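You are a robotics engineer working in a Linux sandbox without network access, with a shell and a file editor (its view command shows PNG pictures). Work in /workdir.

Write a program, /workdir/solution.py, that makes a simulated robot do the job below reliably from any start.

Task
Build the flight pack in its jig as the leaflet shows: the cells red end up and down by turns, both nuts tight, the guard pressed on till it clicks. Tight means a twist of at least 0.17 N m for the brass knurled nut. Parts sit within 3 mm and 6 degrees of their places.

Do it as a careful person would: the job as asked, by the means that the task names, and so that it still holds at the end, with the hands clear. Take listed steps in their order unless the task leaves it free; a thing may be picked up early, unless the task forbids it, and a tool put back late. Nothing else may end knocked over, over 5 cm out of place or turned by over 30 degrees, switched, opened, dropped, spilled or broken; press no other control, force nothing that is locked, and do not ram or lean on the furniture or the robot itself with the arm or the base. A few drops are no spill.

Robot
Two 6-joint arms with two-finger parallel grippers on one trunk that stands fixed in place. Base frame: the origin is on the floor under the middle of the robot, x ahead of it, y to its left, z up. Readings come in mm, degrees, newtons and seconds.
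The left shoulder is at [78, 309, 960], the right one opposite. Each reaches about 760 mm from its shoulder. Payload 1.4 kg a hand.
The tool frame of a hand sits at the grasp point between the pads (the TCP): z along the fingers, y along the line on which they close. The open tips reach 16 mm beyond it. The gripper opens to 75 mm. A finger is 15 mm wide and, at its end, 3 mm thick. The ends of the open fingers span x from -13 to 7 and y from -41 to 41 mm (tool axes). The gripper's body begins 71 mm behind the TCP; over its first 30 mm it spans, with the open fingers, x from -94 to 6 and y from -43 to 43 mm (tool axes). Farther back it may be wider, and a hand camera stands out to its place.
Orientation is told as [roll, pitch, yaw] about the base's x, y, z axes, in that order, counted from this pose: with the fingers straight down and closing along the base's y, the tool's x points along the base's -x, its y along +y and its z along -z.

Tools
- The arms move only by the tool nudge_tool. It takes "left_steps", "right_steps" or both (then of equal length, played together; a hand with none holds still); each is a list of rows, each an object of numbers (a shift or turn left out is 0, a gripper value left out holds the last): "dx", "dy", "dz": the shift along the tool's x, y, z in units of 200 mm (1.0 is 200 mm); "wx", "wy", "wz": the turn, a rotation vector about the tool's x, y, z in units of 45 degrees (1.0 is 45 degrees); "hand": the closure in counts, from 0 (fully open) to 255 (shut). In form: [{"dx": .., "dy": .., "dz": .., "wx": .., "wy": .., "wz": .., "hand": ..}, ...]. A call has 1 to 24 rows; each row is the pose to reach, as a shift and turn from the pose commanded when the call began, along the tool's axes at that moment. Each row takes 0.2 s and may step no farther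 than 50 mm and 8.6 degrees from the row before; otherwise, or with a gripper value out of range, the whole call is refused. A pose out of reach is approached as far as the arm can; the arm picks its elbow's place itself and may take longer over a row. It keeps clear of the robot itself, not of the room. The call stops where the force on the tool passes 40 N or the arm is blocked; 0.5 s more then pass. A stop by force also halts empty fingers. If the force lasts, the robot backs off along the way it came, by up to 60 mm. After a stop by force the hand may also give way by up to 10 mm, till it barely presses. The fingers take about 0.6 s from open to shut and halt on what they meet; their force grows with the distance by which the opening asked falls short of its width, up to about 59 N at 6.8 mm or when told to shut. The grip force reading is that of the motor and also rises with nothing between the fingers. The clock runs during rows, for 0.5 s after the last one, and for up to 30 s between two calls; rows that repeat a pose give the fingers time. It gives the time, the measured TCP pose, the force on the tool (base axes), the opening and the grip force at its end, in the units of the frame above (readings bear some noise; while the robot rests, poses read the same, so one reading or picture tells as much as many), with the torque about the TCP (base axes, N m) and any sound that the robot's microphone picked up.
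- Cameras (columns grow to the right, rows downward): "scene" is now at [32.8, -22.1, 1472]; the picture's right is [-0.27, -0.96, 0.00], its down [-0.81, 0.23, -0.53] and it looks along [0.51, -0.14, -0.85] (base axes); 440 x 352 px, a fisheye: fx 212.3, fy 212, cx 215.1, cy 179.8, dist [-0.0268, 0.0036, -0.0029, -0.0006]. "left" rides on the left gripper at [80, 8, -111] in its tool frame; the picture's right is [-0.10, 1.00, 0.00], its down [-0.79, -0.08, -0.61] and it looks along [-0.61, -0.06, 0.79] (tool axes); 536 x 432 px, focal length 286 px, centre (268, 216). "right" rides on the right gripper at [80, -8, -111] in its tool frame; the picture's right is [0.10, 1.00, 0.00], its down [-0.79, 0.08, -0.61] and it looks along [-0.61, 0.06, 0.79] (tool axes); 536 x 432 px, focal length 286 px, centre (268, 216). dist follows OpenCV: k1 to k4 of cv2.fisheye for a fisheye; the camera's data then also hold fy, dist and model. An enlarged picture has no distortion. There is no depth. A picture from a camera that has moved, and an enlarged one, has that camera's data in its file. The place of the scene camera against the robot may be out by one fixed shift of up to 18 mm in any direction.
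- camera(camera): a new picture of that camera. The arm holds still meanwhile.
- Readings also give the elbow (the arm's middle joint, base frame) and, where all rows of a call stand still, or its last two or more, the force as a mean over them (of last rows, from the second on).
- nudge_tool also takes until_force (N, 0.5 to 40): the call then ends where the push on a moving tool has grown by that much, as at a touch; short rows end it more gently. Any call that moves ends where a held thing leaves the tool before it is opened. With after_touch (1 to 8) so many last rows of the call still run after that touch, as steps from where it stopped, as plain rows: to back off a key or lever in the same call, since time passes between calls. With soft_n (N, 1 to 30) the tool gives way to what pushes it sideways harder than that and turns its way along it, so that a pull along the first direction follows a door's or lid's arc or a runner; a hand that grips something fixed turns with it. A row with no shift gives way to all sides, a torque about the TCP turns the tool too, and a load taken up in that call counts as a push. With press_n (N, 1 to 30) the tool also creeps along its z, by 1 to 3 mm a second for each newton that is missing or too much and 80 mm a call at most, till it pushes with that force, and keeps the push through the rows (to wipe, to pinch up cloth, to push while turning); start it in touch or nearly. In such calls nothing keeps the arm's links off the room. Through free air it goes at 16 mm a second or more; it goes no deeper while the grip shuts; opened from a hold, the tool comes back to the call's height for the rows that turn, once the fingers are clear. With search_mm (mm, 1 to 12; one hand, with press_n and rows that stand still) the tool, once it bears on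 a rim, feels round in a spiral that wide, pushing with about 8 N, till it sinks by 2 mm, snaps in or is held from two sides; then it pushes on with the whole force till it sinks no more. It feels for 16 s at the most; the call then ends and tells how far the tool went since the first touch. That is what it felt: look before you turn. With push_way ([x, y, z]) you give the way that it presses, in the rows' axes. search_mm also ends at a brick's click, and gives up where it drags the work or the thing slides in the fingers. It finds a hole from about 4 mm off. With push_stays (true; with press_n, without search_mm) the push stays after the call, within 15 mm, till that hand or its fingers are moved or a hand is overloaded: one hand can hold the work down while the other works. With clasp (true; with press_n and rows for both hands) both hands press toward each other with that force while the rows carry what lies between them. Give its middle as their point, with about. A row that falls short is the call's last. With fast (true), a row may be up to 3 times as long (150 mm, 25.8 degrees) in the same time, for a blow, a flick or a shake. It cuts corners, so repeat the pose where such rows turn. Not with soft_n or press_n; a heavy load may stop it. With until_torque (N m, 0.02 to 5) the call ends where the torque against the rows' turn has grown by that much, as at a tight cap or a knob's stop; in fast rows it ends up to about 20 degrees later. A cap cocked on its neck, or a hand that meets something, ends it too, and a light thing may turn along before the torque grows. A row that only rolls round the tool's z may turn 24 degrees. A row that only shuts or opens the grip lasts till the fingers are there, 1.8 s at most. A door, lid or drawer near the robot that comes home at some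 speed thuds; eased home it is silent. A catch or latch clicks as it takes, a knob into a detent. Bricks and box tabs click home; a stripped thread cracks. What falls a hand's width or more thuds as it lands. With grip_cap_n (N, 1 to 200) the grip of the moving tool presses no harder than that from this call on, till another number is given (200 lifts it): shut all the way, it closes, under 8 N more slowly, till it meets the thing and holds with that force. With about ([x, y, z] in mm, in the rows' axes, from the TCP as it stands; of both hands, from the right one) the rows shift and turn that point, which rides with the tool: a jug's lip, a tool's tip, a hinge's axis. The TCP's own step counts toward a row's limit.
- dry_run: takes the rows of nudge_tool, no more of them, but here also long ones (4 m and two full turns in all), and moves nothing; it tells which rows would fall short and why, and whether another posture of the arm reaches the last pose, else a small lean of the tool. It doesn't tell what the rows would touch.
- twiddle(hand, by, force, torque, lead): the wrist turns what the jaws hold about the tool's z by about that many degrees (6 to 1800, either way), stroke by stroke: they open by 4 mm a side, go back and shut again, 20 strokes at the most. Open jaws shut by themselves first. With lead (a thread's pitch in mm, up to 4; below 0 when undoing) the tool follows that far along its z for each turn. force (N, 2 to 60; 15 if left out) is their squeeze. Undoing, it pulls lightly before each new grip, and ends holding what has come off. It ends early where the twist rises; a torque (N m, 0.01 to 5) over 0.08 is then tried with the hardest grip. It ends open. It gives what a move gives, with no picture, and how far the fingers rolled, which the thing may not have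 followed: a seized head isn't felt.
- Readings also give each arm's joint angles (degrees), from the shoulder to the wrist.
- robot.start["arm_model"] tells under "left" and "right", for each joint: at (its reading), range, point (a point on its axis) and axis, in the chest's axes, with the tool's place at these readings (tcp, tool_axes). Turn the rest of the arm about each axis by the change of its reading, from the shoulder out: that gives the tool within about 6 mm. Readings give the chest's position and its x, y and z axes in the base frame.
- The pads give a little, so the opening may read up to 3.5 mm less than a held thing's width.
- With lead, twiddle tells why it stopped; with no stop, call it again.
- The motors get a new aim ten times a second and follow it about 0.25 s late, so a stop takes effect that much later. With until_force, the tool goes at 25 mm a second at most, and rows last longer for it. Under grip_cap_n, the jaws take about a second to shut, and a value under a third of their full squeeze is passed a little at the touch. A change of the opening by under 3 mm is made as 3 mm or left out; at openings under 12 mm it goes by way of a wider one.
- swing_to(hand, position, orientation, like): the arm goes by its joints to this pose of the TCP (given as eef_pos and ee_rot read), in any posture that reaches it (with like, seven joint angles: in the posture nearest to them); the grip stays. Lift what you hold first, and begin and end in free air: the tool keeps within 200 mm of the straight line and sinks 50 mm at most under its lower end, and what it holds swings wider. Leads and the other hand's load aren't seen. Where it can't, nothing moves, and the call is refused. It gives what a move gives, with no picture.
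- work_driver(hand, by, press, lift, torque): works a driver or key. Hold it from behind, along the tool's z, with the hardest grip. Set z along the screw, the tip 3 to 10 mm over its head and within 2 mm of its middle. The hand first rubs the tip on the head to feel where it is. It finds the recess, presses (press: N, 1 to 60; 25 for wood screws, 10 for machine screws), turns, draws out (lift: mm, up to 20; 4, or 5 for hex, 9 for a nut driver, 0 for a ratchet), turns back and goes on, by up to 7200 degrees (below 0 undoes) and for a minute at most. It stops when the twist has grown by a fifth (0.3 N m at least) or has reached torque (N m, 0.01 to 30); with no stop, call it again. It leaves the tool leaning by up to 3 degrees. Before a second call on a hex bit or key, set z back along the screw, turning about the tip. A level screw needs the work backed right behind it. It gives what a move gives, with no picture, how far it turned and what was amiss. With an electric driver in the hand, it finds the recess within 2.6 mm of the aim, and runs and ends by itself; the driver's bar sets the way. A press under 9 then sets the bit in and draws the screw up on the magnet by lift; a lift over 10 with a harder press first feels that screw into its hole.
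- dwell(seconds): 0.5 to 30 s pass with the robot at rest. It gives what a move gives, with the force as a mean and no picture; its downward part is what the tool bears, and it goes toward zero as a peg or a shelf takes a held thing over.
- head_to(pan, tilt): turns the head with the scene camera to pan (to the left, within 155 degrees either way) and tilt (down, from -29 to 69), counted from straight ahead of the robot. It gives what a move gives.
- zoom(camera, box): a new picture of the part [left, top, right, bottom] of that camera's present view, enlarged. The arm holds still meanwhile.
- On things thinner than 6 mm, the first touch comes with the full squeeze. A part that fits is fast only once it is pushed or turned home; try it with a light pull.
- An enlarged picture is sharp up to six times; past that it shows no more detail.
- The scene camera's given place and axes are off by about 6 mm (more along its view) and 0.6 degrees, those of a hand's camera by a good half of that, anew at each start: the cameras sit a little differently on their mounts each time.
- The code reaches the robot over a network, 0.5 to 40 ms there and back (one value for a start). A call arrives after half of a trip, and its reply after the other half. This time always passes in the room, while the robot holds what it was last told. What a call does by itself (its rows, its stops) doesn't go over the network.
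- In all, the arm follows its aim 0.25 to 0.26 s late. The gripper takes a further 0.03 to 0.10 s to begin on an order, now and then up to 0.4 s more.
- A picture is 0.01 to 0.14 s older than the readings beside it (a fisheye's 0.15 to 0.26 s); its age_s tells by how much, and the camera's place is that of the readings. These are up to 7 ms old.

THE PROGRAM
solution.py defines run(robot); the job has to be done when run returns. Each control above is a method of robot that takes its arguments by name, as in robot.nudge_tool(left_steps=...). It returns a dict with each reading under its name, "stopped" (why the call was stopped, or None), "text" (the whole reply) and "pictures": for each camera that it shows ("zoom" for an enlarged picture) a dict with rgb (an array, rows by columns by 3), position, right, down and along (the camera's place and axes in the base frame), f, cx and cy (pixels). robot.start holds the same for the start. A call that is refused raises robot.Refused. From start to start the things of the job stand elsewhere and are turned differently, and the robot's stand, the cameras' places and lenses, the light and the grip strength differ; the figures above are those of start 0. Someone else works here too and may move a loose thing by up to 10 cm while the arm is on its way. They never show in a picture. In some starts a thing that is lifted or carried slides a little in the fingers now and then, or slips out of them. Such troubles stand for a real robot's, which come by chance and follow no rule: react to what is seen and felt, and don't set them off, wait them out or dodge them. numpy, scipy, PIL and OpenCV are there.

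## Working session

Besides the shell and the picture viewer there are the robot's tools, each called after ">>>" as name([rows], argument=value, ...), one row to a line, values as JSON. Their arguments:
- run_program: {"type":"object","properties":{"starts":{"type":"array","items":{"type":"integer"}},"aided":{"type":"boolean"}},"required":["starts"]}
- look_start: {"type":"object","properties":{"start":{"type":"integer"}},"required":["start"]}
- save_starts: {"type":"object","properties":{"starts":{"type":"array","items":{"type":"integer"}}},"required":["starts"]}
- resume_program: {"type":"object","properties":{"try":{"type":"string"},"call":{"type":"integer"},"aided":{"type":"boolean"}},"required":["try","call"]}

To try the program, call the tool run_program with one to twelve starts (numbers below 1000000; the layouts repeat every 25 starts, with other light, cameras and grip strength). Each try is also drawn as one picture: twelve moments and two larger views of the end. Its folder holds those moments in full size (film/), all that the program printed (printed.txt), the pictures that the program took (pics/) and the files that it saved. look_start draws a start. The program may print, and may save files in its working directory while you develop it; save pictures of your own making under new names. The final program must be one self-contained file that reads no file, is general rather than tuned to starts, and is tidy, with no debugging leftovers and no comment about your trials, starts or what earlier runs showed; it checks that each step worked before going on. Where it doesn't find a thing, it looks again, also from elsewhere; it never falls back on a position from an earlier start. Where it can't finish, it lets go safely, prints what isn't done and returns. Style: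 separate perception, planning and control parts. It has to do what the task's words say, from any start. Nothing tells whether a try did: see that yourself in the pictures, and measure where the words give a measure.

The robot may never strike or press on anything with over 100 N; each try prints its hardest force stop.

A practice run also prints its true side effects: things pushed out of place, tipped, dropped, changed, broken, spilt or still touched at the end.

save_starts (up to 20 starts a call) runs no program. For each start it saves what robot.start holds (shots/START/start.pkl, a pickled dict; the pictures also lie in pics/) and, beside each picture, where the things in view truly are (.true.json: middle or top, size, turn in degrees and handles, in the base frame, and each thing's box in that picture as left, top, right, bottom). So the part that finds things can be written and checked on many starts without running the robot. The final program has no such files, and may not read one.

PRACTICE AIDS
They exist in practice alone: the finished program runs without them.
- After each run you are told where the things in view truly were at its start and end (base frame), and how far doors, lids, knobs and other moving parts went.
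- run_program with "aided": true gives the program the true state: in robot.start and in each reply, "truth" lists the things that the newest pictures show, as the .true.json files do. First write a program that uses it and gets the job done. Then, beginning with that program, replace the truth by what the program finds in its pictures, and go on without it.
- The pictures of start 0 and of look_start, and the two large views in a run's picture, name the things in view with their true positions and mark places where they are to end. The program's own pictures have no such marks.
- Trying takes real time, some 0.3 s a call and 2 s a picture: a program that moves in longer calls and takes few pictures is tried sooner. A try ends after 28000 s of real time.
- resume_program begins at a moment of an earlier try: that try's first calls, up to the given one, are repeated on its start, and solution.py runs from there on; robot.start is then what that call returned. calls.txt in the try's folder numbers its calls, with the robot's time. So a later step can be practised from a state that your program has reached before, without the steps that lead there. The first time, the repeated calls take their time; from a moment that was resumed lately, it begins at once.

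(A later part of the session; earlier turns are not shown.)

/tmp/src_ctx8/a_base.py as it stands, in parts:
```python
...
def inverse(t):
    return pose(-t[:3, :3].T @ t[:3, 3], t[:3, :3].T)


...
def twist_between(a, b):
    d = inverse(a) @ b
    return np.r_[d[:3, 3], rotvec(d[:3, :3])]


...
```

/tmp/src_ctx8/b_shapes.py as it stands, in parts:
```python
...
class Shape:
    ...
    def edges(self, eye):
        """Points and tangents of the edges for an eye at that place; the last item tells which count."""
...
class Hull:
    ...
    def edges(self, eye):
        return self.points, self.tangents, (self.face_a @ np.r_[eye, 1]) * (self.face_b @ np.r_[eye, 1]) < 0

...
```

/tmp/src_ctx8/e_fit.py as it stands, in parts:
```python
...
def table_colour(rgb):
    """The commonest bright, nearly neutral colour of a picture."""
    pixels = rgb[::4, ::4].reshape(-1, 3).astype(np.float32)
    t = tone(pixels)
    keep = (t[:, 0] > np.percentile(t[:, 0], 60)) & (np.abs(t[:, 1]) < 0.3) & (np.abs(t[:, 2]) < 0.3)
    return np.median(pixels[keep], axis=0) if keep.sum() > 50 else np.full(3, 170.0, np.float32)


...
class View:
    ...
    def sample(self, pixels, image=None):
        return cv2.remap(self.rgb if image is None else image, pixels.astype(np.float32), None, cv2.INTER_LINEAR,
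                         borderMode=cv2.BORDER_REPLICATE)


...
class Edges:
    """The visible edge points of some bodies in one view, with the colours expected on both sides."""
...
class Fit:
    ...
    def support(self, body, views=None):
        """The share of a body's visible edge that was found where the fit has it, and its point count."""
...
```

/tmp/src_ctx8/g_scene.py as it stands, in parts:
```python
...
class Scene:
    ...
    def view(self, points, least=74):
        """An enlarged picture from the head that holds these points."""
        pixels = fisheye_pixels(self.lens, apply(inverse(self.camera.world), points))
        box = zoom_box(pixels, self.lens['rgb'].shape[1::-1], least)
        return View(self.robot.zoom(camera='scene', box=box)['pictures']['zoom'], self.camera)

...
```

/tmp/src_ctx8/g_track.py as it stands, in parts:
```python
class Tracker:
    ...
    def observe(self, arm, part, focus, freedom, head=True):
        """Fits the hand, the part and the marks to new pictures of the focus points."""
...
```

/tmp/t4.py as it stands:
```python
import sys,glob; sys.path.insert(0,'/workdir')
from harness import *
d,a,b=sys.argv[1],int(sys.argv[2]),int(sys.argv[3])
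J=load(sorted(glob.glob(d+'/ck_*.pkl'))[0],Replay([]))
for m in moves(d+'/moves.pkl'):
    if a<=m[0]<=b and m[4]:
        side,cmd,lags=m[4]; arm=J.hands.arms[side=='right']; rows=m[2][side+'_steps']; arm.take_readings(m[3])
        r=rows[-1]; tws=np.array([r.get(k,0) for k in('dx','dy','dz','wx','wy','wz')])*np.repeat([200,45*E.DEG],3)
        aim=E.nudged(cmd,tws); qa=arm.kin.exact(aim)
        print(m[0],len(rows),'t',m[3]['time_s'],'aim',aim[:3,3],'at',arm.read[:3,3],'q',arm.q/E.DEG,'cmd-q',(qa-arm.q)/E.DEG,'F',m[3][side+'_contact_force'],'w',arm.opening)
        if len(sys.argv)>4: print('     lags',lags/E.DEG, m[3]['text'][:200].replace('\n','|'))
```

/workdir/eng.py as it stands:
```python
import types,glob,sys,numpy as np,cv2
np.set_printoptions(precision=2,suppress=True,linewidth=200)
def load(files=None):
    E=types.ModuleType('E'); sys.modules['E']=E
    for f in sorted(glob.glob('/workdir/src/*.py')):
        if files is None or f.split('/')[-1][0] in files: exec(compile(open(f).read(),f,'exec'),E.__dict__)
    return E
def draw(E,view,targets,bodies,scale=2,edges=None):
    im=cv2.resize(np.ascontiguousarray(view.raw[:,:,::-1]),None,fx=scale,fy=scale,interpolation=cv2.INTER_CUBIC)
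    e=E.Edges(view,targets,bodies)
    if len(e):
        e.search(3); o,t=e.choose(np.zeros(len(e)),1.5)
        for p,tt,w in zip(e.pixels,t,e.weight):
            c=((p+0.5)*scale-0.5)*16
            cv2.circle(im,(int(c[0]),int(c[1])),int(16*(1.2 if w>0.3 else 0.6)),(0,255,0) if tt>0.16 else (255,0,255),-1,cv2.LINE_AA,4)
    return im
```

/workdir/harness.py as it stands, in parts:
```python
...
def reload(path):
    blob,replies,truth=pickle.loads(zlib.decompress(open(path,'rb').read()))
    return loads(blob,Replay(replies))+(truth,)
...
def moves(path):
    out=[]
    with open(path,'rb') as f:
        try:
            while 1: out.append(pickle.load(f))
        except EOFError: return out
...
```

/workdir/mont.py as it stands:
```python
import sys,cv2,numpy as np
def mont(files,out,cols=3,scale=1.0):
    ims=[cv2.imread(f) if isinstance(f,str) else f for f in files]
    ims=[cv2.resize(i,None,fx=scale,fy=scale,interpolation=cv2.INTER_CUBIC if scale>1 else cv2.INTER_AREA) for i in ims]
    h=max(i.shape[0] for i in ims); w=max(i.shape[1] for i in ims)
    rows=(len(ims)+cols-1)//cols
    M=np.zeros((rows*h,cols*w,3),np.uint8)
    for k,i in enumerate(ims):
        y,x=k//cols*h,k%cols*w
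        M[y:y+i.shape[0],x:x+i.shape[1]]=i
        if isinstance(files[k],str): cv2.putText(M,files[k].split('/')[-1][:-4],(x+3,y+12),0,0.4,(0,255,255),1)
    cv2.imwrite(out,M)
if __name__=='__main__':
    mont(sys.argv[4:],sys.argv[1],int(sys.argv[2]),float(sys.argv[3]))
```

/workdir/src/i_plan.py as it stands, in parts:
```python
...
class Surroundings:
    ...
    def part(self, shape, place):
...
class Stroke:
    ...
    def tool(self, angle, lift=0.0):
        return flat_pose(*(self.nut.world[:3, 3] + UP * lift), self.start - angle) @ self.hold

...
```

View /tmp/o.jpg

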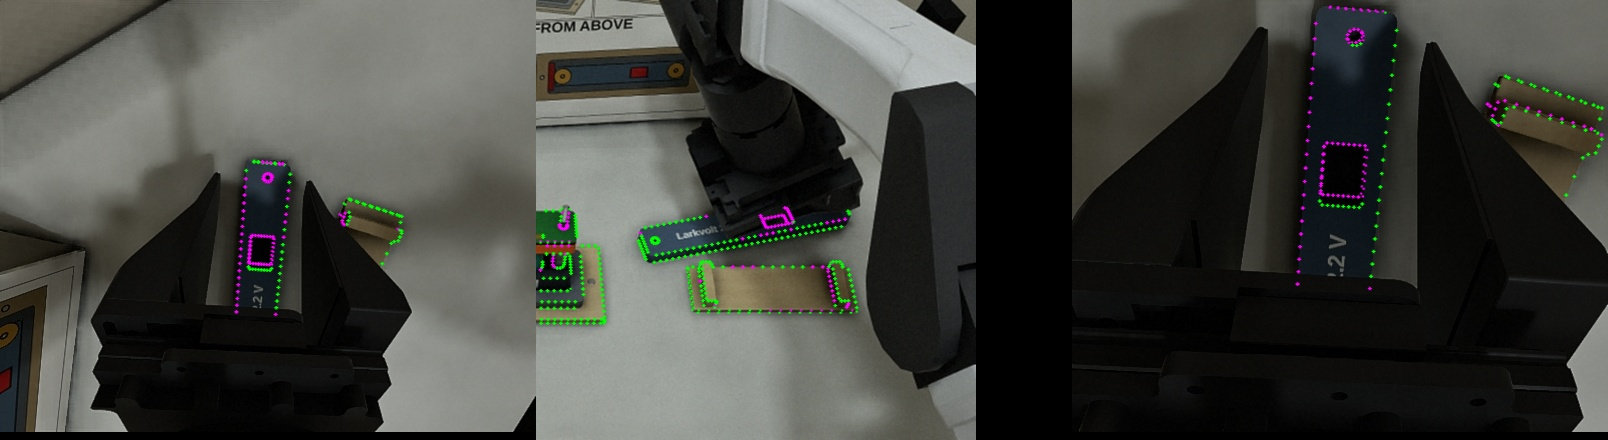

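```bash
cd /workdir; cat /tmp/route_a.txt; ls runs/04*/obse*.pkl | wc -l; cat > /tmp/t6.py <<'E'
import sys,glob; sys.path.insert(0,'/workdir')
from harness import *
old=E.Edges.scores
def mk(g):
    def scores(self,before,after,tones):
        shade=np.zeros_like(before); shade[...,0]=g*np.clip(np.maximum(before[...,0]-tones[...,0,0],after[...,0]-tones[...,1,0]) if g<0.99 else (before[...,0]-tones[...,0,0]+after[...,0]-tones[...,1,0])/2*0.6,-1.3,0)
        return old(self,before-shade,after-shade,tones)
    return scores
for f in sys.argv[1:]:
    out=[];ref=None
    for g in (0,0.8,1):
        E.Edges.scores=mk(g); T,a,k,truth=reload(f); arm,part=a[:2]
        try:
            fit=T.observe(*a,**k); rel=E.inverse(arm.tool.world)@part.world
            if ref is None: ref=rel,part.world
            out.append('%.2f %s'%(fit.support(part,[v for v in fit.views if v.camera is arm.camera])[0],np.linalg.norm((E.twist_between(ref[0],rel)/D).reshape(2,3),axis=1)))
        except E.Trouble as e: out.append('lost')
        except IndexError: out.append('x')
    print(f[5:],part.name,'held' if arm.held is part else '',*out,sep=' | ')
E
time python3 /tmp/t6.py runs/041_start6/obse0*.pkl runs/041_start6/obse10[1-3]*.pkl
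```

```text
86
041_start6/obse0252.pkl | cell |  | 0.48 [0.0 0.0] | 0.52 [1.6 1.5] | 0.54 [0.1 0.0]
041_start6/obse0255.pkl | cell |  | 0.45 [0.0 0.0] | 0.55 [0.0 0.0] | 0.56 [0.0 0.0]
041_start6/obse0258.pkl | cell |  | 0.45 [0.0 0.0] | 0.56 [0.1 0.0] | 0.57 [0.1 0.0]
041_start6/obse0720.pkl | cover |  | lost | 0.32 [0.0 0.0] | 0.35 [0.0 0.0]
041_start6/obse0771.pkl | cover |  | 0.45 [0.0 0.0] | 0.55 [0.4 0.8] | 0.48 [0.1 0.0]
041_start6/obse0778.pkl | cover |  | 0.38 [0.0 0.0] | 0.48 [0.0 0.0] | 0.48 [0.0 0.0]
041_start6/obse0784.pkl | cover |  | 0.39 [0.0 0.0] | 0.49 [0.2 0.1] | 0.48 [0.2 0.1]
041_start6/obse0855.pkl | nut |  | 0.46 [0.0 0.0] | 0.50 [0.0 0.0] | 0.49 [0.0 0.0]
041_start6/obse1015.pkl | nut |  | 0.33 [0.0 0.0] | 0.39 [0.1 0.0] | 0.40 [0.1 0.0]
041_start6/obse1019.pkl | nut |  | 0.37 [0.0 0.0] | 0.45 [0.0 0.0] | 0.45 [0.0 0.0]
041_start6/obse1028.pkl | nut | held | 0.41 [0.0 0.0] | 0.43 [0.1 0.3] | 0.43 [0.1 0.3]
041_start6/obse1032.pkl | nut | held | 0.34 [0.0 0.0] | 0.38 [0.0 0.0] | 0.38 [0.0 0.0]
041_start6/obse1036.pkl | nut | held | 0.37 [0.0 0.0] | 0.40 [0.0 0.0] | 0.40 [0.0 0.0]
real	0m23.920s
user	0m30.289s
sys	0m0.143s
```

```bash
cd /workdir; cat > /tmp/t7.py <<'E'
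import sys,glob; sys.path.insert(0,'/workdir')
from harness import *
T,a,k,truth=reload('runs/041_start6/obse0720.pkl'); arm,part=a[:2]
old=E.Fit.refine; n=[0]
def refine(self,*r):
    out=old(self,*r); n[0]+=1
    if n[0]==2:
        e=self.edges[-1]; print(len(self.edges),e.view.rgb.shape,E.table_colour(e.view.raw))
        for i in np.flatnonzero(e.owner==0)[::9]:
            line=e.pixels[i]+e.normals[i]*np.arange(-6,7,2)[:,None]
            print(e.pixels[i],[E.MATERIALS[m] for m in e.material[i]],e.level[i]*1,'w%.1f'%e.weight[i],e.view.sample(line[None])[0][:,1].round().astype(int),e.view.sample(line[None])[0][[1,5]].round().astype(int).tolist(),e.offset[i,:2],(e.score[i,:2]*100).round())
    return out
E.Fit.refine=refine
try: T.observe(*a,**k)
except E.Trouble: pass
E
python3 /tmp/t7.py
```

```text
3 (432, 536, 3) [66.0 64.0 57.0]
[297.3 288.1] ['table', 'blue'] [1 1] w1.0 [37 36 38 40 40 38 38] [[35, 36, 34], [38, 38, 36]] [1000.0 1000.0] [0.0 0.0]
[309.3 173.0] ['table', 'blue'] [1 1] w1.0 [93 94 87 69 56 58 57] [[92, 94, 96], [35, 58, 83]] [  -0.0 1000.0] [27.0  0.0]
[322.7  44.9] ['table', 'blue'] [1 1] w1.0 [93 90 89 75 50 48 46] [[88, 90, 86], [33, 48, 67]] [   0.1 1000.0] [36.0  0.0]
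[231.3 194.3] ['blue', 'table'] [1 1] w1.0 [63 62 68 41 23 25 36] [[38, 62, 88], [27, 25, 22]] [   0.0 1000.0] [5.0 0.0]
[240.2  68.1] ['blue', 'table'] [1 1] w1.0 [69 65 65 57 25 32 37] [[46, 65, 92], [31, 32, 26]] [   0.3 1000.0] [7.0 0.0]
[273.5   8.4] ['table', 'blue'] [1 1] w0.1 [ 91  85  85 191 158 161 161] [[83, 85, 86], [124, 161, 214]] [ 0.6 -1.2] [7.0 7.0]
[265.7   6.6] ['table', 'blue'] [1 1] w0.1 [ 97  88  86  94 162 160 156] [[84, 88, 85], [122, 160, 207]] [-2.1  0.6] [11.0  9.0]
[288.3  43.0] ['blue', 'blue'] [1 0] w0.5 [102 108 125  40  14   1   7] [[77, 108, 146], [0, 1, 2]] [  -0.4 1000.0] [32.0  0.0]
[289.5  36.8] ['blue', 'table'] [1 1] w0.1 [124 133  68   2   3   3  14] [[104, 133, 175], [1, 3, 2]] [  -1.9 1000.0] [1.0 0.0]
[295.0 149.3] ['blue', 'table'] [1 1] w0.1 [53 50 50 53 18  0  1] [[30, 50, 76], [0, 0, 0]] [   1.5 1000.0] [1.0 0.0]
[286.8 207.0] ['blue', 'blue'] [0 1] w0.5 [ 9  3  3  9 68 64 64] [[0, 3, 4], [40, 64, 88]] [   0.4 1000.0] [25.0  0.0]
[287.3 144.7] ['blue', 'table'] [1 1] w1.0 [66 64 61 22  3  6  4] [[39, 64, 91], [5, 6, 7]] [  -0.1 1000.0] [1.0 0.0]
[290.1 178.6] ['blue', 'table'] [1 1] w0.1 [54 58 44  7  3  3  3] [[38, 58, 83], [3, 3, 0]] [  -0.5 1000.0] [1.0 0.0]
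[250.5 160.8] ['table', 'blue'] [1 1] w1.0 [ 6 11 10 34 56 53 54] [[12, 11, 12], [32, 53, 79]] [-0.1  1.8] [2.0 1.0]
[255.6 194.4] ['table', 'blue'] [1 0] w1.0 [ 5  2  2  5 10  8  5] [[3, 2, 4], [9, 8, 10]] [   0.9 1000.0] [0.0 0.0]
```

```bash
cd /workdir; cat > /tmp/t6.py <<'E'
import sys,glob; sys.path.insert(0,'/workdir')
from harness import *
old=E.Edges.scores
def mk(g):
    def scores(self,before,after,tones):
        if not g: return old(self,before,after,tones)
        t=np.broadcast_to(tones,before.shape[:-1]+(2,3)).copy()
        t[...,0,0]=np.minimum(t[...,0,0],before[...,0]); t[...,1,0]=np.minimum(t[...,1,0],after[...,0])
        col=np.clip(np.linalg.norm(tones[...,1,1:]-tones[...,0,1:],axis=-1)/0.3,0,1)**2
        hue=np.clip(((after-before)[...,1:]*(tones[...,1,1:]-tones[...,0,1:])).sum(-1)/(1e-6+((tones[...,1,1:]-tones[...,0,1:])**2).sum(-1))*1.5,0,1)
        return np.maximum(old(self,before,after,tones),g*col*hue*old(self,before,after,t+np.array([[0,0,0],[1e-4,0,0]],np.float32)))
    return scores
for f in sys.argv[1:]:
    out=[];ref=None
    for g in (0,0.5,0.7):
        E.Edges.scores=mk(g); T,a,k,truth=reload(f); arm,part=a[:2]
        try:
            fit=T.observe(*a,**k); rel=E.inverse(arm.tool.world)@part.world
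            if ref is None: ref=rel,part.world
            out.append('%.2f %s'%(fit.support(part,[v for v in fit.views if v.camera is arm.camera])[0],np.linalg.norm((E.twist_between(ref[0],rel)/D).reshape(2,3),axis=1)))
        except E.Trouble as e: out.append('lost')
        except IndexError: out.append('x')
    print(f[5:],part.name,'held' if arm.held is part else '',*out,sep=' | ')
E
time python3 /tmp/t6.py runs/041_start6/obse0*.pkl runs/041_start6/obse10[1-3]*.pkl runs/040*/obse*.pkl; cat /tmp/route_a.txt
```

```text
041_start6/obse0252.pkl | cell |  | 0.48 [0.0 0.0] | 0.50 [0.1 0.0] | 0.52 [0.1 0.0]
041_start6/obse0255.pkl | cell |  | 0.45 [0.0 0.0] | 0.45 [0.0 0.0] | 0.49 [0.0 0.0]
041_start6/obse0258.pkl | cell |  | 0.45 [0.0 0.0] | 0.49 [0.0 0.0] | 0.51 [0.1 0.0]
041_start6/obse0720.pkl | cover |  | lost | 0.84 [0.0 0.0] | 0.88 [0.1 0.1]
041_start6/obse0771.pkl | cover |  | 0.45 [0.0 0.0] | 0.94 [1.4 0.2] | 0.95 [1.4 0.2]
041_start6/obse0778.pkl | cover |  | 0.38 [0.0 0.0] | 0.89 [1.4 0.2] | 0.89 [1.4 0.3]
041_start6/obse0784.pkl | cover |  | 0.39 [0.0 0.0] | 0.84 [1.3 0.1] | 0.85 [1.3 0.1]
041_start6/obse0855.pkl | nut |  | 0.46 [0.0 0.0] | 0.49 [0.0 0.0] | 0.56 [0.0 0.0]
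041_start6/obse1015.pkl | nut |  | 0.33 [0.0 0.0] | 0.39 [0.2 0.1] | 0.41 [0.2 0.1]
041_start6/obse1019.pkl | nut |  | 0.37 [0.0 0.0] | 0.40 [0.0 0.0] | 0.44 [0.3 0.1]
041_start6/obse1028.pkl | nut | held | 0.41 [0.0 0.0] | 0.41 [0.0 0.1] | 0.41 [0.1 0.1]
041_start6/obse1032.pkl | nut | held | 0.34 [0.0 0.0] | 0.36 [0.0 0.0] | 0.44 [0.0 0.0]
041_start6/obse1036.pkl | nut | held | 0.37 [0.0 0.0] | 0.38 [0.0 0.0] | 0.46 [0.0 0.0]
040_start0/obse0280.pkl | cell |  | 0.46 [0.0 0.0] | 0.53 [0.7 0.1] | 0.55 [0.7 0.1]
040_start0/obse0284.pkl | cell | held | 0.42 [0.0 0.0] | 0.49 [1.1 0.6] | 0.52 [1.1 0.6]
040_start0/obse0662.pkl | cover |  | 0.47 [0.0 0.0] | 0.77 [0.2 0.0] | 0.79 [0.2 0.1]
040_start0/obse0805.pkl | nut |  | 0.45 [0.0 0.0] | 0.52 [0.1 0.0] | 0.51 [0.1 0.0]
040_start0/obse0824.pkl | nut |  | 0.45 [0.0 0.0] | 0.47 [0.0 0.0] | 0.50 [0.0 0.0]
040_start0/obse1032.pkl | nut |  | 0.37 [0.0 0.0] | 0.49 [0.1 0.0] | 0.54 [0.1 0.0]
040_start0/obse1050.pkl | nut |  | 0.42 [0.0 0.0] | 0.55 [0.2 0.0] | 0.58 [0.2 0.1]
040_start0/obse1084.pkl | nut |  | 0.51 [0.0 0.0] | 0.63 [0.2 0.1] | 0.74 [0.2 0.1]
040_start3/obse0359.pkl | cell |  | 0.34 [0.0 0.0] | 0.36 [0.0 0.0] | 0.37 [0.0 0.0]
040_start3/obse0545.pkl | cell |  | 0.44 [0.0 0.0] | 0.44 [0.0 0.0] | 0.44 [0.0 0.0]
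040_start3/obse0548.pkl | cell |  | 0.37 [0.0 0.0] | 0.37 [0.0 0.0] | 0.38 [0.0 0.0]
040_start3/obse0553.pkl | cell |  | 0.43 [0.0 0.0] | 0.43 [0.0 0.0] | 0.42 [0.0 0.0]
040_start3/obse0557.pkl | cell | held | 0.41 [0.0 0.0] | 0.41 [0.0 0.0] | 0.41 [0.0 0.0]
040_start3/obse0822.pkl | cover | held | 0.37 [0.0 0.0] | 0.37 [0.0 0.0] | 0.40 [0.0 0.0]
040_start3/obse0885.pkl | nut |  | 0.45 [0.0 0.0] | 0.48 [0.0 0.0] | 0.49 [0.0 0.0]
040_start3/obse0989.pkl | nut |  | 0.48 [0.0 0.0] | 0.56 [0.0 0.0] | 0.65 [0.1 0.0]
040_start3/obse1035.pkl | nut |  | 0.32 [0.0 0.0] | 0.33 [0.0 0.0] | 0.35 [0.1 0.0]
040_start3/obse1043.pkl | nut |  | 0.32 [0.0 0.0] | 0.32 [0.0 0.0] | 0.34 [0.1 0.0]
040_start3/obse1166.pkl | nut |  | 0.37 [0.0 0.0] | 0.37 [0.1 0.0] | 0.45 [0.1 0.0]
040_start3/obse1173.pkl | nut |  | 0.50 [0.0 0.0] | 0.56 [0.0 0.0] | 0.61 [0.0 0.0]
040_start3/obse1189.pkl | nut |  | 0.43 [0.0 0.0] | 0.46 [0.0 0.0] | 0.49 [0.0 0.0]
040_start3/obse1256.pkl | nut |  | 0.41 [0.0 0.0] | 0.42 [0.0 0.0] | 0.46 [0.0 0.0]
040_start5/obse0144.pkl | cell |  | 0.39 [0.0 0.0] | 0.38 [0.0 0.0] | 0.39 [0.0 0.0]
040_start5/obse0662.pkl | cover |  | 0.50 [0.0 0.0] | 0.89 [3.9 3.1] | 0.93 [3.9 3.1]
040_start5/obse0668.pkl | cover |  | 0.46 [0.0 0.0] | 0.85 [3.5 0.8] | 0.86 [3.5 0.9]
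040_start5/obse0675.pkl | cover |  | 0.36 [0.0 0.0] | 0.73 [2.8 0.7] | 0.78 [3.0 0.8]
040_start5/obse0678.pkl | cover |  | 0.34 [0.0 0.0] | 0.70 [2.2 0.5] | 0.73 [2.5 0.6]
040_start7/obse0165.pkl | cell |  | 0.45 [0.0 0.0] | 0.45 [0.0 0.0] | 0.46 [0.0 0.0]
040_start7/obse0169.pkl | cell |  | 0.45 [0.0 0.0] | 0.45 [0.0 0.0] | 0.48 [0.0 0.0]
040_start7/obse0173.pkl | cell |  | 0.36 [0.0 0.0] | 0.37 [0.1 0.0] | 0.41 [0.2 0.0]
040_start7/obse0459.pkl | cell |  | 0.46 [0.0 0.0] | 0.47 [0.0 0.0] | 0.47 [0.1 0.4]
040_start7/obse0557.pkl | cell | held | 0.49 [0.0 0.0] | 0.50 [0.3 0.0] | 0.53 [0.5 0.1]
040_start7/obse1288.pkl | nut |  | 0.39 [0.0 0.0] | 0.47 [0.1 0.0] | 0.52 [0.1 0.0]
start 0 [ 562.0 -109.0]
   cell [566.0 179.0] 91 VIA [465.0  -0.0] l 8.9 (l20 y-9 rm18 op18) (l19 y-35 rm22 op18) x0 4.3s
   cell [567.0 127.0] 91 VIA [451.0 -75.0] l 8.2 (l25 y-19 rm20 op18) (l24 y-41 rm19 op18) x0 1.8s
   cover [ 654.0 -378.0] 93 PULL r 15.1 (l40 y0 rm16 op0) [ 70.0 -13.5] ang 30 2.1s
   legs 16 flights 35 rows 692, plan 10s, min j2 -7 strokes [('right', 125, 45), ('right', 145, 25)] 21s
start 1 [529.0 -77.0]
   cell [538.0 158.0] 90 -> l 8.2 (l34 y29 rm29 op18) (l34 y-70 rm14 op18) x0 0.5s
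   cell [482.0 210.0] 90 -> r 7.9 (l44 y49 rm8 op18) (l45 y89 rm21 op18) x0 0.3s
   cell [538.0 210.0] 90 VIA [442.0   3.0] l 3.8 (l-5 y89 rm18 op18) (l-5 y64 rm19 op18) x0 2.1s
   board [ 625.0 -295.0] -31 -> r 9.7 (l44 y59 rm6 op18) (l44 y0 rm38 op18) x26 0.8s
     tight to board 6
     tight with board 7
   guard [450.0 282.0] 101 -> l 8.3 (l45 y10 rm33 op17) (l44 y0 rm8 op17) x0 0.0s
   legs 14 flights 35 rows 745, plan 15s, min j2 -12 strokes [('right', 170, 10), ('left', 125, 40)] 20s
start 2 [554.0  34.0]
     tight park 4
   cell [563.0 269.0] 90 -> l 7.2 (l-30 y-110 rm18 op18) (l-29 y89 rm8 op18) x0 0.4s
   cell [563.0 321.0] 90 VIA [408.0 -21.0] l 6.5 (l-9 y109 rm17 op18) (l-9 y57 rm21 op18) x0 1.8s
   cover [ 620.0 -200.0] -86 PULL r 17.4 (l35 y4 rm17 op0) [52.0 13.5] ang 30 2.0s
   cover [ 596.0 -195.0] -116 VIA [445.0   6.0] r 8.4 (l30 y63 rm13 op18) (l29 y72 rm29 op18) x-15 1.3s
   legs 16 flights 34 rows 641, plan 12s, min j2 -12 strokes [('right', 125, 40), ('left', 135, 30)] 20s
start 3 [556.0 -45.0]
   cell [510.0 242.0] 90 -> l 7.9 (l-34 y-120 rm21 op18) (l-35 y89 rm5 op18) x0 0.5s
   cell [565.0 189.0] 90 VIA [403.0  94.0] l 8.8 (l-15 y99 rm15 op18) (l-15 y-129 rm32 op18) x0 2.6s
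   cell [566.0 241.0] 90 VIA [401.0  73.0] l 5.6 (l19 y-10 rm21 op18) (l19 y-65 rm38 op18) x0 2.0s
   cover [ 671.0 -342.0] -90 PULL r 12.0 (l49 y2 rm19 op0) [-70.0  13.5] ang 45 2.0s
     tight pull 4
   cover [ 643.0 -353.0] -45 VIA [ 434.0 -157.0] r 8.2 (l30 y-45 rm14 op18) (l30 y104 rm22 op18) x-29 1.6s
   guard [502.0 331.0] 55 -> l 7.5 (l44 y-34 rm45 op17) (l45 y0 rm10 op11) x0 0.0s
   legs 17 flights 40 rows 845, plan 14s, min j2 -7 strokes [('right', 140, 30), ('left', 125, 45)] 26s
start 4 [521.0 145.0]
     tight with cell 3
   board [ 624.0 -106.0] 97 VIA [387.0  81.0] r 8.6 (l30 y6 rm7 op7) (l29 y7 rm24 op18) x25 2.6s
   cover [ 556.0 -148.0] -109 VIA [406.0  72.0] r 4.9 (l14 y71 rm16 op12) (l14 y73 rm23 op18) x29 3.6s
   legs 15 flights 34 rows 721, plan 12s, min j2 -12 strokes [('left', 170, 5), ('left', 145, 25)] 22s
start 5 [534.0  -0.0]
   shell [434.0  50.0] 78 VIA [416.0  21.0] l 7.6 (l4 y-101 rm24 op18) (l4 y64 rm18 op18) x0 5.6s
   cell [546.0 287.0] 89 VIA [400.0  55.0] l 5.1 (l-4 y99 rm18 op18) (l-5 y-115 rm28 op18) x0 2.1s
   legs 15 flights 32 rows 725, plan 11s, min j2 -12 strokes [('right', 140, 30), ('left', 140, 30)] 21s
start 6 [521.0  -6.0]
     tight with cell 3
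   cell [474.0 281.0] 90 -> l 9.0 (l39 y-9 rm45 op18) (l40 y-80 rm15 op18) x0 0.1s
   FAIL no cover was found 0s []
   legs 12 flights 29 rows 576, plan 8s, min j2 -12 strokes [('left', 145, 25), ('right', 150, 20)] 11s
start 7 [558.0  35.0]
   shell [447.0 -88.0] -125 -> r 7.5 (l40 y54 rm42 op18) (l40 y90 rm9 op18) x59 0.0s
     tight to shell 4
     tight park 6
   cell [566.0 270.0] 90 -> l 7.6 (l-30 y-109 rm18 op18) (l-29 y90 rm8 op18) x0 0.5s
   cell [566.0 322.0] 90 VIA [446.0  31.0] l 7.1 (l-10 y110 rm16 op18) (l-9 y-135 rm22 op18) x0 2.0s
   board [ 562.0 -261.0] 35 VIA [ 421.0 -316.0] r 10.8 (l-14 y124 rm7 op18) (l-14 y4 rm22 op18) x26 2.8s
   cover [ 664.0 -289.0] -160 -> r 9.9 (l45 y20 rm33 op18) (l45 y90 rm9 op18) x59 1.8s
   guard [588.0 383.0] 15 VIA [445.0 443.0] l 8.3 (l20 y15 rm16 op18) (l20 y-47 rm36 op18) x0 1.2s
   legs 16 flights 37 rows 830, plan 15s, min j2 -12 strokes [('right', 125, 45), ('left', 140, 35)] 27s
start 8 [519.0 143.0]
   board [414.0  69.0] 147 VIA [377.0 363.0] l 4.8 (l-1 y-123 rm35 op18) (l0 y-8 rm41 op18) x25 4.4s
   cover [ 628.0 -162.0] 23 VIA [375.0 101.0] r 5.5 (l30 y23 rm18 op18) (l29 y89 rm30 op18) x-14 3.1s
   legs 15 flights 32 rows 691, plan 12s, min j2 -12 strokes [('left', 140, 20), ('left', 170, 5)] 23s
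start 9 [515.0  75.0]
   board [ 615.0 -190.0] -42 -> r 8.0 (l47 y47 rm26 op18) (l40 y0 rm19 op7) x26 0.0s
   cover [ 628.0 -164.0] -62 PULL r 11.4 (l39 y9 rm13 op0) [52.0 13.5] ang 45 4.0s
   legs 14 flights 29 rows 529, plan 11s, min j2 -7 strokes [('left', 125, 35), ('left', 170, 5)] 20s
real	1m22.582s
user	1m58.627s
sys	0m0.136s
```

```bash
cd /workdir; (python3 -u t_route.py 10 11 12 13 14 15 16 17 18 19 > /tmp/route_b.txt 2>&1 &); sed -n '396,500p' runs/041_start10/trace.txt | cut -c1-200
```

```text
== fill nut 10 ck 947
next_move [947-947 t1132] nut[456, 328, 747] y0 t0 -> l 2.3 (l24 y40 rm43 op18) (l25 y-20 rm18 op12) x0 real 1667
observe [949-952 t1144] nut sup 0.86/147 tool [-0.5 -1.1 0.8 -0.6 0.1 -0.1] part [-0.0 0.3 -0.1 0.1 0.1 0.0] worst 0.80/162 nut
locate [949-952 t1144] nut[456, 328, 747] y0 t0 T[459, 337, 746] y18 t0
observe [953-955 t1147] nut sup 0.84/146 tool [-0.3 -0.7 0.3 -0.1 0.1 -0.1] part [0.0 0.0 0.0 -0.0 -0.0 -0.0] worst 0.82/161 nut
observe [960-962 t1156] nut sup 0.76/150 tool [-0.1 -0.8 -0.0 -0.1 0.0 -0.1] part [-0.0 0.2 0.0 -0.0 0.0 0.0] worst 0.77/157 nut
grasp [947-963 t1157] nut w 20.3 miss [0.3 -1.1 -0.6 0.5 0.4 0.0]
observe [964-966 t1160] nut sup 0.93/131 tool [-0.0 -0.1 -0.2 0.0 0.1 -0.0] part [0.4 -1.3 0.6 -0.4 -0.6 -0.0] worst 0.86/127 nut
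observe [968-971 t1167] nut sup 0.92/153 tool [-0.0 -1.3 0.6 -0.0 0.2 -0.1] part [-0.1 -0.1 0.1 0.2 -0.1 0.0] worst 0.66/103 spacer
bring [966-972 t1171]  [0.2 -1.2 11.0 -0.0 0.2 -0.2] F [-1.1 1.0 -1.5]
observe [972-975 t1171] nut sup 0.91/150 tool [0.0 -0.1 -0.2 0.1 0.1 0.0] part [0.1 0.1 -0.1 -0.0 0.1 0.0] worst 0.65/107 spacer
observe [976-979 t1174] nut sup 0.89/143 tool [0.1 -0.3 0.0 0.0 0.0 0.0] part [-0.0 0.0 0.0 0.0 -0.0 0.0] worst 0.65/106 spacer
align [972-979 t1174] [-0.4 -0.2 0.0 -0.1 0.2 -0.0] h 4.0
swing [979-980 t1177]  [-0.4 -0.9 3.2 -0.3 0.7 -0.1] F [-0.6 0.0 0.8]
observe [980-983 t1177] nut sup 0.89/149 tool [0.3 0.1 0.7 -0.1 0.0 0.0] part [0.0 0.0 -0.1 -0.1 0.1 0.0] worst 0.64/106 spacer
engage [972-983 t1177]  [-0.5 -0.5 3.9 -0.5 0.7 -0.1] F [-0.6 0.0 0.8]
lower [983-983 t1177] True [-0.5 -0.5 3.9 -0.5 0.7 -0.1] F [-0.6 0.0 0.8]
observe [984-987 t1179] nut sup 0.89/150 tool [-0.3 -0.1 -0.9 0.2 0.1 -0.0] part [0.0 0.0 0.0 0.0 -0.2 0.0] worst 0.61/109 spacer
slide_home [983-987 t1179] True [-0.1 -0.0 -0.2 0.1 -0.1 -0.2] F [3.5 -1.7 1.4]
observe [990-993 t1184] nut sup 0.95/254 tool [0.2 0.1 0.1 -0.1 -0.0 0.0] part [0.3 0.1 0.2 0.1 -0.0 -0.0] worst 0.62/107 spacer
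observe [994-997 t1191] nut sup 0.60/265 tool [-0.2 -0.5 0.0 -0.1 0.0 -0.0] part [-0.0 -0.0 -0.3 -0.0 0.0 0.0] worst 0.51/77 cover
observe [999-1002 t1197] nut sup 0.78/222 tool [-0.0 0.2 -0.3 0.0 0.0 0.1] part [0.0 0.0 -0.0 0.0 0.0 0.0] worst 0.63/44 spacer
wind [1002-1007 t1212] 134/134 NoneType h 4.08 back [-0.3 -0.2 0.1] T[561, 111, 838] y-177 t0
observe [1009-1012 t1219] nut sup 0.87/184 tool [0.3 -0.0 1.2 0.1 0.0 -0.2] part [-0.0 -0.0 0.1 0.0 0.0 -0.0] worst 0.66/59 spacer
wind [1007-1015 t1228] 134/134 NoneType h 3.92 back [0.3 0.4 0.9] T[562, 111, 838] y50 t0
wind [1015-1020 t1244] 134/134 NoneType h 3.62 back [-0.8 0.6 -1.3] T[561, 111, 837] y-84 t0
wind [1020-1025 t1260] 134/134 NoneType h 3.33 back [0.5 0.6 -1.3] T[561, 111, 837] y143 t0
observe [1027-1030 t1266] nut sup 0.83/172 tool [-0.1 -0.2 0.3 -0.0 0.0 0.0] part [0.0 0.0 0.0 0.0 -0.0 0.0] worst 0.63/60 spacer
wind [1025-1033 t1276] 134/134 NoneType h 3.07 back [0.7 -0.0 3.0] T[561, 111, 837] y10 t0
wind [1033-1039 t1293] 134/134 NoneType h 2.77 back [-1.3 0.6 -1.9] T[561, 111, 836] y-124 t0
wind [1039-1044 t1309] 134/134 NoneType h 2.47 back [-1.9 0.7 -2.8] T[561, 111, 836] y112 t0
observe [1047-1050 t1317] nut sup 0.78/172 tool [-0.1 -0.1 0.2 0.0 0.0 -0.2] part [0.0 0.0 0.1 0.0 -0.0 -0.0] worst 0.60/61 spacer
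wind [1044-1053 t1327] 134/134 NoneType h 2.24 back [-0.5 1.0 -2.8] T[561, 111, 836] y-22 t0
wind [1053-1061 t1347] 134/134 NoneType h 1.94 back [0.5 0.4 4.7] T[561, 111, 836] y-156 t0
wind [1061-1067 t1365] 134/134 NoneType h 1.64 back [-1.0 0.9 -4.9] T[561, 111, 835] y69 t0
observe [1070-1073 t1373] nut sup 0.76/176 tool [0.5 0.1 -0.0 0.0 0.0 -0.1] part [0.0 0.0 0.1 0.0 0.0 0.0] worst 0.60/60 spacer
wind [1067-1076 t1383] 134/134 NoneType h 1.40 back [-0.3 0.1 0.2] T[561, 111, 835] y-65 t0
observe [1077-1080 t1386] nut sup 0.83/268 tool [-0.0 -0.3 0.0 -0.0 -0.0 -0.1] part [0.0 -0.0 -0.1 -0.0 -0.0 0.0] worst 0.65/40 spacer
screw [993-1080 t1386] 1478 h 1.26
== fill nut 11 ck 1080
next_move [1080-1080 t1386] nut[428, 319, 751] y-2 t90 -> l 6.1 (l-40 y-92 rm35 op7) (l49 y-71 rm19 op18) x0 real 2003
observe [1082-1085 t1396] nut sup 0.74/178 tool [1.3 -0.6 0.5 -0.1 0.0 0.2] part [0.7 -0.6 -0.3 -0.3 0.9 -0.0] worst 0.66/59 rack
locate [1082-1085 t1396] nut[429, 319, 752] y-2 t90 T[432, 328, 751] y-1 t90
observe [1086-1088 t1399] nut sup 0.67/168 tool [0.3 -0.6 0.1 0.0 0.1 -0.0] part [-0.0 -0.0 -0.1 0.0 -0.1 0.0] 
observe [1090-1092 t1403] nut sup 0.54/173 tool [0.0 -0.6 0.1 0.0 0.1 -0.1] part [0.0 -0.0 -0.1 0.0 -0.1 0.0] 
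grasp [1080-1093 t1404] nut w 20.3 miss [0.3 0.5 -1.3 0.3 -0.3 -0.2]
observe [1094-1096 t1407] nut sup 0.70/114 tool [0.1 -0.2 -0.1 -0.0 0.0 -0.0] part [0.5 -0.0 -0.2 -0.2 0.1 -0.0] worst 0.98/42 rack
observe [1098-1101 t1416] nut sup 0.69/119 tool [-1.5 -0.8 -1.2 0.1 0.2 -0.2] part [-0.0 0.1 0.0 0.2 0.0 0.0] worst 0.63/105 cover
bring [1096-1102 t1419]  [-1.4 -0.4 13.1 -0.1 0.5 0.3] F [0.2 -0.7 0.1]
observe [1102-1105 t1419] nut sup 0.72/117 tool [0.0 -0.2 -0.1 0.0 0.0 -0.1] part [-0.0 0.0 0.0 0.0 -0.0 -0.0] worst 0.64/42 board
observe [1106-1109 t1421] nut sup 0.71/117 tool [0.3 0.0 0.2 -0.0 -0.1 0.0] part [0.0 0.1 0.0 0.0 0.0 0.0] worst 0.62/102 cover
observe [1110-1113 t1423] nut sup 0.71/117 tool [0.0 -0.0 -0.1 0.0 -0.0 -0.0] part [-0.0 -0.0 -0.0 -0.0 0.0 0.0] worst 0.61/102 cover
align [1102-1113 t1423] [-0.3 0.3 0.0 -0.1 0.2 0.0] h 7.3
swing [1113-1114 t1426]  [-1.1 -0.5 2.8 -0.7 0.7 0.2] F [-0.6 0.8 0.4]
observe [1114-1117 t1426] nut sup 0.70/117 tool [0.1 -0.5 0.6 -0.0 -0.0 -0.0] part [0.0 0.0 0.0 0.0 -0.0 -0.0] worst 0.59/78 cover
engage [1102-1117 t1426]  [-0.6 -0.4 3.4 -0.6 0.7 0.2] F [-0.6 0.8 0.4]
lower [1117-1117 t1426] True [-0.6 -0.4 3.4 -0.6 0.7 0.2] F [-0.6 0.8 0.4]
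observe [1118-1121 t1428] nut sup 0.68/116 tool [-0.0 0.2 -0.6 0.1 -0.0 0.0] part [0.0 0.2 0.0 -0.4 0.0 0.0] worst 0.48/76 cover
slide_home [1117-1121 t1428] True [-0.3 0.1 -0.6 -0.1 -0.1 0.1] F [1.6 0.5 0.8]
observe [1124-1127 t1434] nut sup 0.71/217 tool [-0.4 0.1 -0.3 0.0 0.1 -0.0] part [0.1 -0.5 -0.2 -0.5 0.1 -0.0] worst 0.51/91 cover
observe [1131-1134 t1450] nut sup 0.81/251 tool [-0.0 -0.3 -0.7 -0.5 -0.1 0.2] part [-0.0 -0.0 -0.4 -0.0 -0.0 -0.0] worst 0.65/60 spacer
observe [1137-1140 t1458] nut sup 0.73/214 tool [0.2 -0.3 -0.1 -0.1 0.1 0.0] part [-0.0 -0.0 0.1 0.0 0.0 -0.0] worst 0.64/60 spacer
wind [1140-1145 t1473] 124/124 NoneType h 4.08 back [1.7 -0.5 3.5] T[561, -39, 838] y-37 t0
observe [1149-1152 t1483] nut sup 0.47/149 tool [1.2 -0.7 -0.2 0.2 -0.1 -0.1] part [-0.0 -0.0 -0.3 0.0 0.0 -0.0] worst 0.47/73 spacer
wind [1145-1155 t1493] 124/124 NoneType h 3.51 back [0.1 0.5 2.8] T[561, -39, 837] y-157 t0
wind [1155-1160 t1508] 124/124 NoneType h 3.24 back [-1.9 -0.5 -3.8] T[561, -39, 837] y79 t0
wind [1160-1166 t1526] 124/124 NoneType h 2.96 back [0.6 -0.0 1.6] T[561, -39, 837] y-54 t0
observe [1168-1171 t1532] nut sup 0.34/158 tool [0.3 -0.5 -0.1 0.0 -0.0 -0.2] part [0.0 -0.0 0.1 0.0 0.0 -0.0] worst 0.46/72 spacer
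wind [1166-1174 t1541] 124/124 NoneType h 2.75 back [1.0 0.3 1.5] T[561, -39, 836] y178 t0
wind [1174-1179 t1557] 124/124 NoneType h 2.48 back [0.9 0.2 1.7] T[561, -39, 836] y52 t0
wind [1179-1184 t1572] 124/124 NoneType h 2.20 back [1.1 0.3 2.6] T[561, -39, 836] y-56 t0
observe [1186-1189 t1578] nut sup 0.39/142 tool [0.1 -0.1 -0.5 -0.1 -0.2 -0.0] part [0.0 0.0 -0.0 0.0 0.0 0.0] worst 0.39/72 spacer
wind [1184-1192 t1588] 124/124 NoneType h 1.89 back [-0.4 -0.3 -2.5] T[561, -39, 836] y170 t0
wind [1192-1197 t1604] 124/124 NoneType h 1.61 back [-2.5 -0.9 -7.9] T[561, -39, 835] y37 t0
wind [1197-1205 t1625] 124/124 NoneType h 1.33 back [0.5 0.0 5.4] T[561, -39, 835] y-92 t0
observe [1208-1211 t1634] nut sup 0.37/123 tool [-0.2 -0.0 -0.2 -0.0 -0.1 -0.0] part [0.0 0.0 -0.1 -0.0 0.0 0.0] worst 0.46/71 spacer
wind [1205-1214 t1644] 123/124 NoneType h 0.98 back [0.4 -0.7 0.4] T[561, -39, 835] y143 t0
wind [1214-1219 t1659] 124/124 NoneType h 0.70 back [1.5 0.8 3.5] T[561, -39, 835] y33 t0
wind [1219-1225 t1676] 124/124 NoneType h 0.42 back [0.1 -0.1 -1.8] T[561, -39, 834] y-100 t0
observe [1227-1230 t1682] nut sup 0.34/119 tool [-0.0 -0.1 -0.1 0.0 -0.1 -0.1] part [0.0 0.0 0.0 -0.0 0.0 0.0] worst 0.32/87 spacer
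wind [1225-1233 t1692] 124/124 NoneType h 0.15 back [1.5 1.1 3.6] T[561, -39, 834] y125 t0
wind [1233-1240 t1711] 124/124 NoneType h -0.12 back [1.5 0.8 6.1] T[561, -39, 834] y-9 t0
wind [1240-1246 t1729] 124/124 NoneType h -0.40 back [-0.3 -0.2 -1.5] T[561, -39, 833] y-145 t0
wind [1246-1247] RAISED Trouble('the nut is not between the fingers')
screw [1127-1247] RAISED Trouble('the nut is not between the fingers')
## PRINT nut: the nut is not between the fingers
```

```bash
cd /workdir; python3 /tmp/t4.py runs/041_start10 1226 1247 | cut -c1-220; python3 - <<'E'
import sys,glob; sys.path.insert(0,'/workdir')
from harness import *
for d in sorted(glob.glob('runs/04[01]_start*')):
    w=[m[3][('left' if 'left_steps' in m[2] else 'right')+'_width'] for m in moves(d+'/moves.pkl') if m[2].get('grip_cap_n')==30]
    print(d,np.array(w))
E
```

```text
1226 1 t 1677.5 aim [568.0 -40.9 847.9] at [565.4 -40.8 845.4] q [ 19.3  66.4  37.0  60.0  49.2 -67.1] cmd-q [-0.1  0.1 -0.7 -0.0 -0.1 -0.1] F [-1.2, -1.0, 0.4] w 21.4
1227 19 t 1681.9 aim [556.4 -30.8 840.4] at [560.4 -29.9 851.1] q [ 37.2  64.6  40.6  55.8 133.7  60.6] cmd-q [ 0.3  1.6 -1.0  1.5  0.6  1.6] F [-3.5, -3.2, -0.2] w 20.7
1231 1 t 1683.6 aim [556.4 -30.8 840.4] at [558.7 -30.8 850.4] q [ 37.2  65.2  39.3  57.5 133.7  61.9] cmd-q [ 0.3  1.0  0.3 -0.2  0.5  0.4] F [-2.6, -3.9, -0.2] w 43.7
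1232 24 t 1689.1 aim [566.7 -42.8 838.5] at [568.5 -40.6 847.4] q [ 19.6  59.0  51.7  45.6  51.9 -56.8] cmd-q [-0.3  1.4 -0.9  1.1 -0.8 -1.0] F [-5.4, -1.6, -0.5] w 43.7
1233 12 t 1692.1 aim [568.5 -41.0 847.6] at [569.5 -39.4 850.7] q [ 19.3  67.0  34.7  60.8  49.3 -67.2] cmd-q [-0.2 -0.2  1.0 -0.5 -0.2 -0.0] F [-3.5, -0.5, 0.1] w 43.7
1234 8 t 1694.2 aim [568.6 -41.1 847.6] at [565.8 -41.6 842.5] q [ 19.2  66.6  37.2  59.6  49.3 -67.2] cmd-q [-0.1  0.2 -1.5  0.6 -0.2 -0.0] F [-1.4, -0.1, -1.2] w 43.7
1235 5 t 1695.8 aim [568.6 -41.4 847.1] at [567.9 -41.0 846.0] q [ 19.2  66.7  36.4  59.9  49.3 -67.2] cmd-q [-0.1 -0.0 -0.1 -0.0 -0.1 -0.0] F [-3.2, -1.0, -1.0] w 43.7
1236 1 t 1697.3 aim [568.6 -41.4 847.1] at [565.4 -41.4 846.6] q [ 19.2  66.6  36.3  60.6  49.2 -67.2] cmd-q [-0.1  0.0  0.0 -0.8 -0.1 -0.1] F [1.7, 0.3, 1.3] w 21.4
1237 19 t 1701.7 aim [557.0 -30.6 840.2] at [562.3 -30.0 852.0] q [ 37.1  64.3  41.2  54.9 133.7  60.1] cmd-q [ 0.3  2.0 -1.7  2.3  0.5  2.0] F [-2.9, -3.3, 0.1] w 20.7
1238 1 t 1702.7 aim [557.0 -30.6 840.2] at [560.1 -31.1 848.6] q [ 37.1  65.3  39.7  56.8 133.8  61.4] cmd-q [ 0.3  1.0 -0.2  0.4  0.4  0.7] F [-2.7, -2.5, 1.2] w 43.7
1239 24 t 1708.1 aim [567.0 -43.1 838.3] at [569.8 -40.7 847.8] q [ 19.7  58.4  52.9  44.2  52.4 -56.2] cmd-q [-0.4  2.0 -1.9  2.3 -1.2 -1.6] F [-3.6, -0.5, -0.6] w 43.7
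1240 12 t 1711.0 aim [568.6 -41.2 847.1] at [569.6 -39.7 852.9] q [ 19.3  66.5  35.3  60.5  49.4 -67.2] cmd-q [-0.2  0.4  0.5 -0.3 -0.3 -0.0] F [-3.8, -1.7, 0.0] w 43.7
1241 9 t 1713.4 aim [568.4 -41.4 845.8] at [569.4 -39.9 848.8] q [ 19.2  67.3  34.7  60.8  49.2 -67.3] cmd-q [-0.1 -0.3  1.2 -0.6 -0.1  0.0] F [3.5, 0.6, 0.4] w 43.7
1242 1 t 1714.9 aim [568.4 -41.4 845.8] at [566.5 -40.3 848.1] q [ 19.2  67.3  34.6  61.6  49.1 -67.3] cmd-q [-0.2 -0.3  1.3 -1.4  0.0  0.1] F [-2.1, 0.5, 0.5] w 21.4
1243 19 t 1719.4 aim [556.9 -30.7 839.3] at [561.7 -30.5 853.9] q [ 37.1  64.4  40.6  55.8 134.1  61.0] cmd-q [ 0.3  1.9 -0.8  1.2  0.1  1.1] F [-3.0, -3.4, 0.4] w 20.7
1244 1 t 1720.4 aim [556.9 -30.7 839.3] at [558.3 -32.4 848.3] q [ 37.2  65.3  39.8  57.3 134.1  61.9] cmd-q [ 0.2  1.1 -0.1 -0.3  0.1  0.2] F [-0.5, -1.1, -0.2] w 44.5
1245 24 t 1725.8 aim [566.9 -43.5 837.2] at [569.4 -40.9 846.4] q [ 19.7  58.3  53.3  43.9  52.5 -56.3] cmd-q [-0.5  2.1 -2.1  2.5 -1.3 -1.5] F [-4.6, -1.1, 0.2] w 44.5
1246 12 t 1728.7 aim [568.5 -41.3 846.1] at [567.7 -40.7 845.0] q [ 19.2  66.8  36.3  59.9  49.4 -67.1] cmd-q [-0.2  0.0 -0.2  0.1 -0.3 -0.1] F [2.7, 1.1, 0.5] w 44.5
1247 1 t 1730.0 aim [568.5 -41.3 846.1] at [565.0 -41.5 840.7] q [ 19.2  66.8  37.1  59.8  49.3 -67.1] cmd-q [-0.2  0.0 -1.1  0.2 -0.2 -0.1] F [2.4, 0.3, 0.4] w 25.7
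runs/040_start0 [20.5 21.8 22.0 20.3 21.8 21.8 20.5 21.8 22.0 21.8 22.0 20.5 22.0 20.5 21.2 21.6 21.6 21.6 21.4 21.4 21.4 21.6 21.4 21.4 21.4 21.4 21.4 21.6 21.6 20.5 22.0 20.5 22.0 20.5 22.0 20.5 22.0 21.8 21.1 21.1]
runs/040_start3 [20.7 21.4 21.4 21.4 21.8 21.8 20.7 21.4 21.4 21.4 21.4 21.4 21.8 21.4 20.7 20.7 20.7 21.1 21.1 20.3 20.7 20.7 20.7 21.1 21.1 21.1 21.1 20.7 21.1 21.4 21.8 21.4 21.4 21.8 21.8 21.4 21.8 21.8]
runs/040_start5 [20.4 21.8 21.1 21.8 21.5 21.1 21.8 20.4 21.8 21.1 20.4 20.7 21.1 20.7 20.7 21.1 21.1 20.7 21.1 21.1 20.7 21.1 21.1 21.1 21.1 21.1 20.7 21.8 21.8 20.4 21.8 21.8 20.7 20.4 20.4]
runs/040_start7 [21.6 21.6 21.6 21.6 21.6 21.6 21.6 21.6 21.6 21.6 21.6 21.6 20.4 22.0 20.8 22.0 21.2 22.0 21.2 21.6 22.0 20.8 22.0 20.8 22.0 20.8 22.0 20.8 22.0 21.2 22.0 21.6 20.4 21.6 21.6 21.6 21.6 22.0 22.0 21.2 21.2]
runs/041_start10 [21.8 21.8 21.8 21.8 21.8 21.4 21.4 20.7 20.7 20.3 20.7 21.8 21.8 20.3 21.4 21.4 21.8 21.8 21.4 21.4 21.8 21.8 21.8 21.4 21.4 21.4 21.4 25.7]
runs/041_start17 [20.4 21.3 22.1 21.8 20.4 21.3 22.1 21.6 20.7 20.4 20.4 20.4 20.4 20.7 20.4 20.7 20.4 20.4 20.4 20.4 20.4 20.4 20.4 20.4 20.4 21.8 21.0 20.4 21.3 22.1 21.8 21.3 22.1 21.6 20.4 20.4]
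runs/041_start19 [21.5 21.9 20.5 21.7 21.9 20.5 21.7 21.9 20.5 21.7]
runs/041_start6 [20.9 20.9 20.5 20.9 20.9 20.9 20.5 20.5 20.5 20.9 21.3 22.0 22.0 21.7 25.8 21.7 20.5 20.5 20.5 20.5 20.5 20.9 20.5 20.9 20.5 20.5 20.5 20.9 26.2 20.5 20.5 20.5 20.5 20.5 20.5 20.5 26.2]
```

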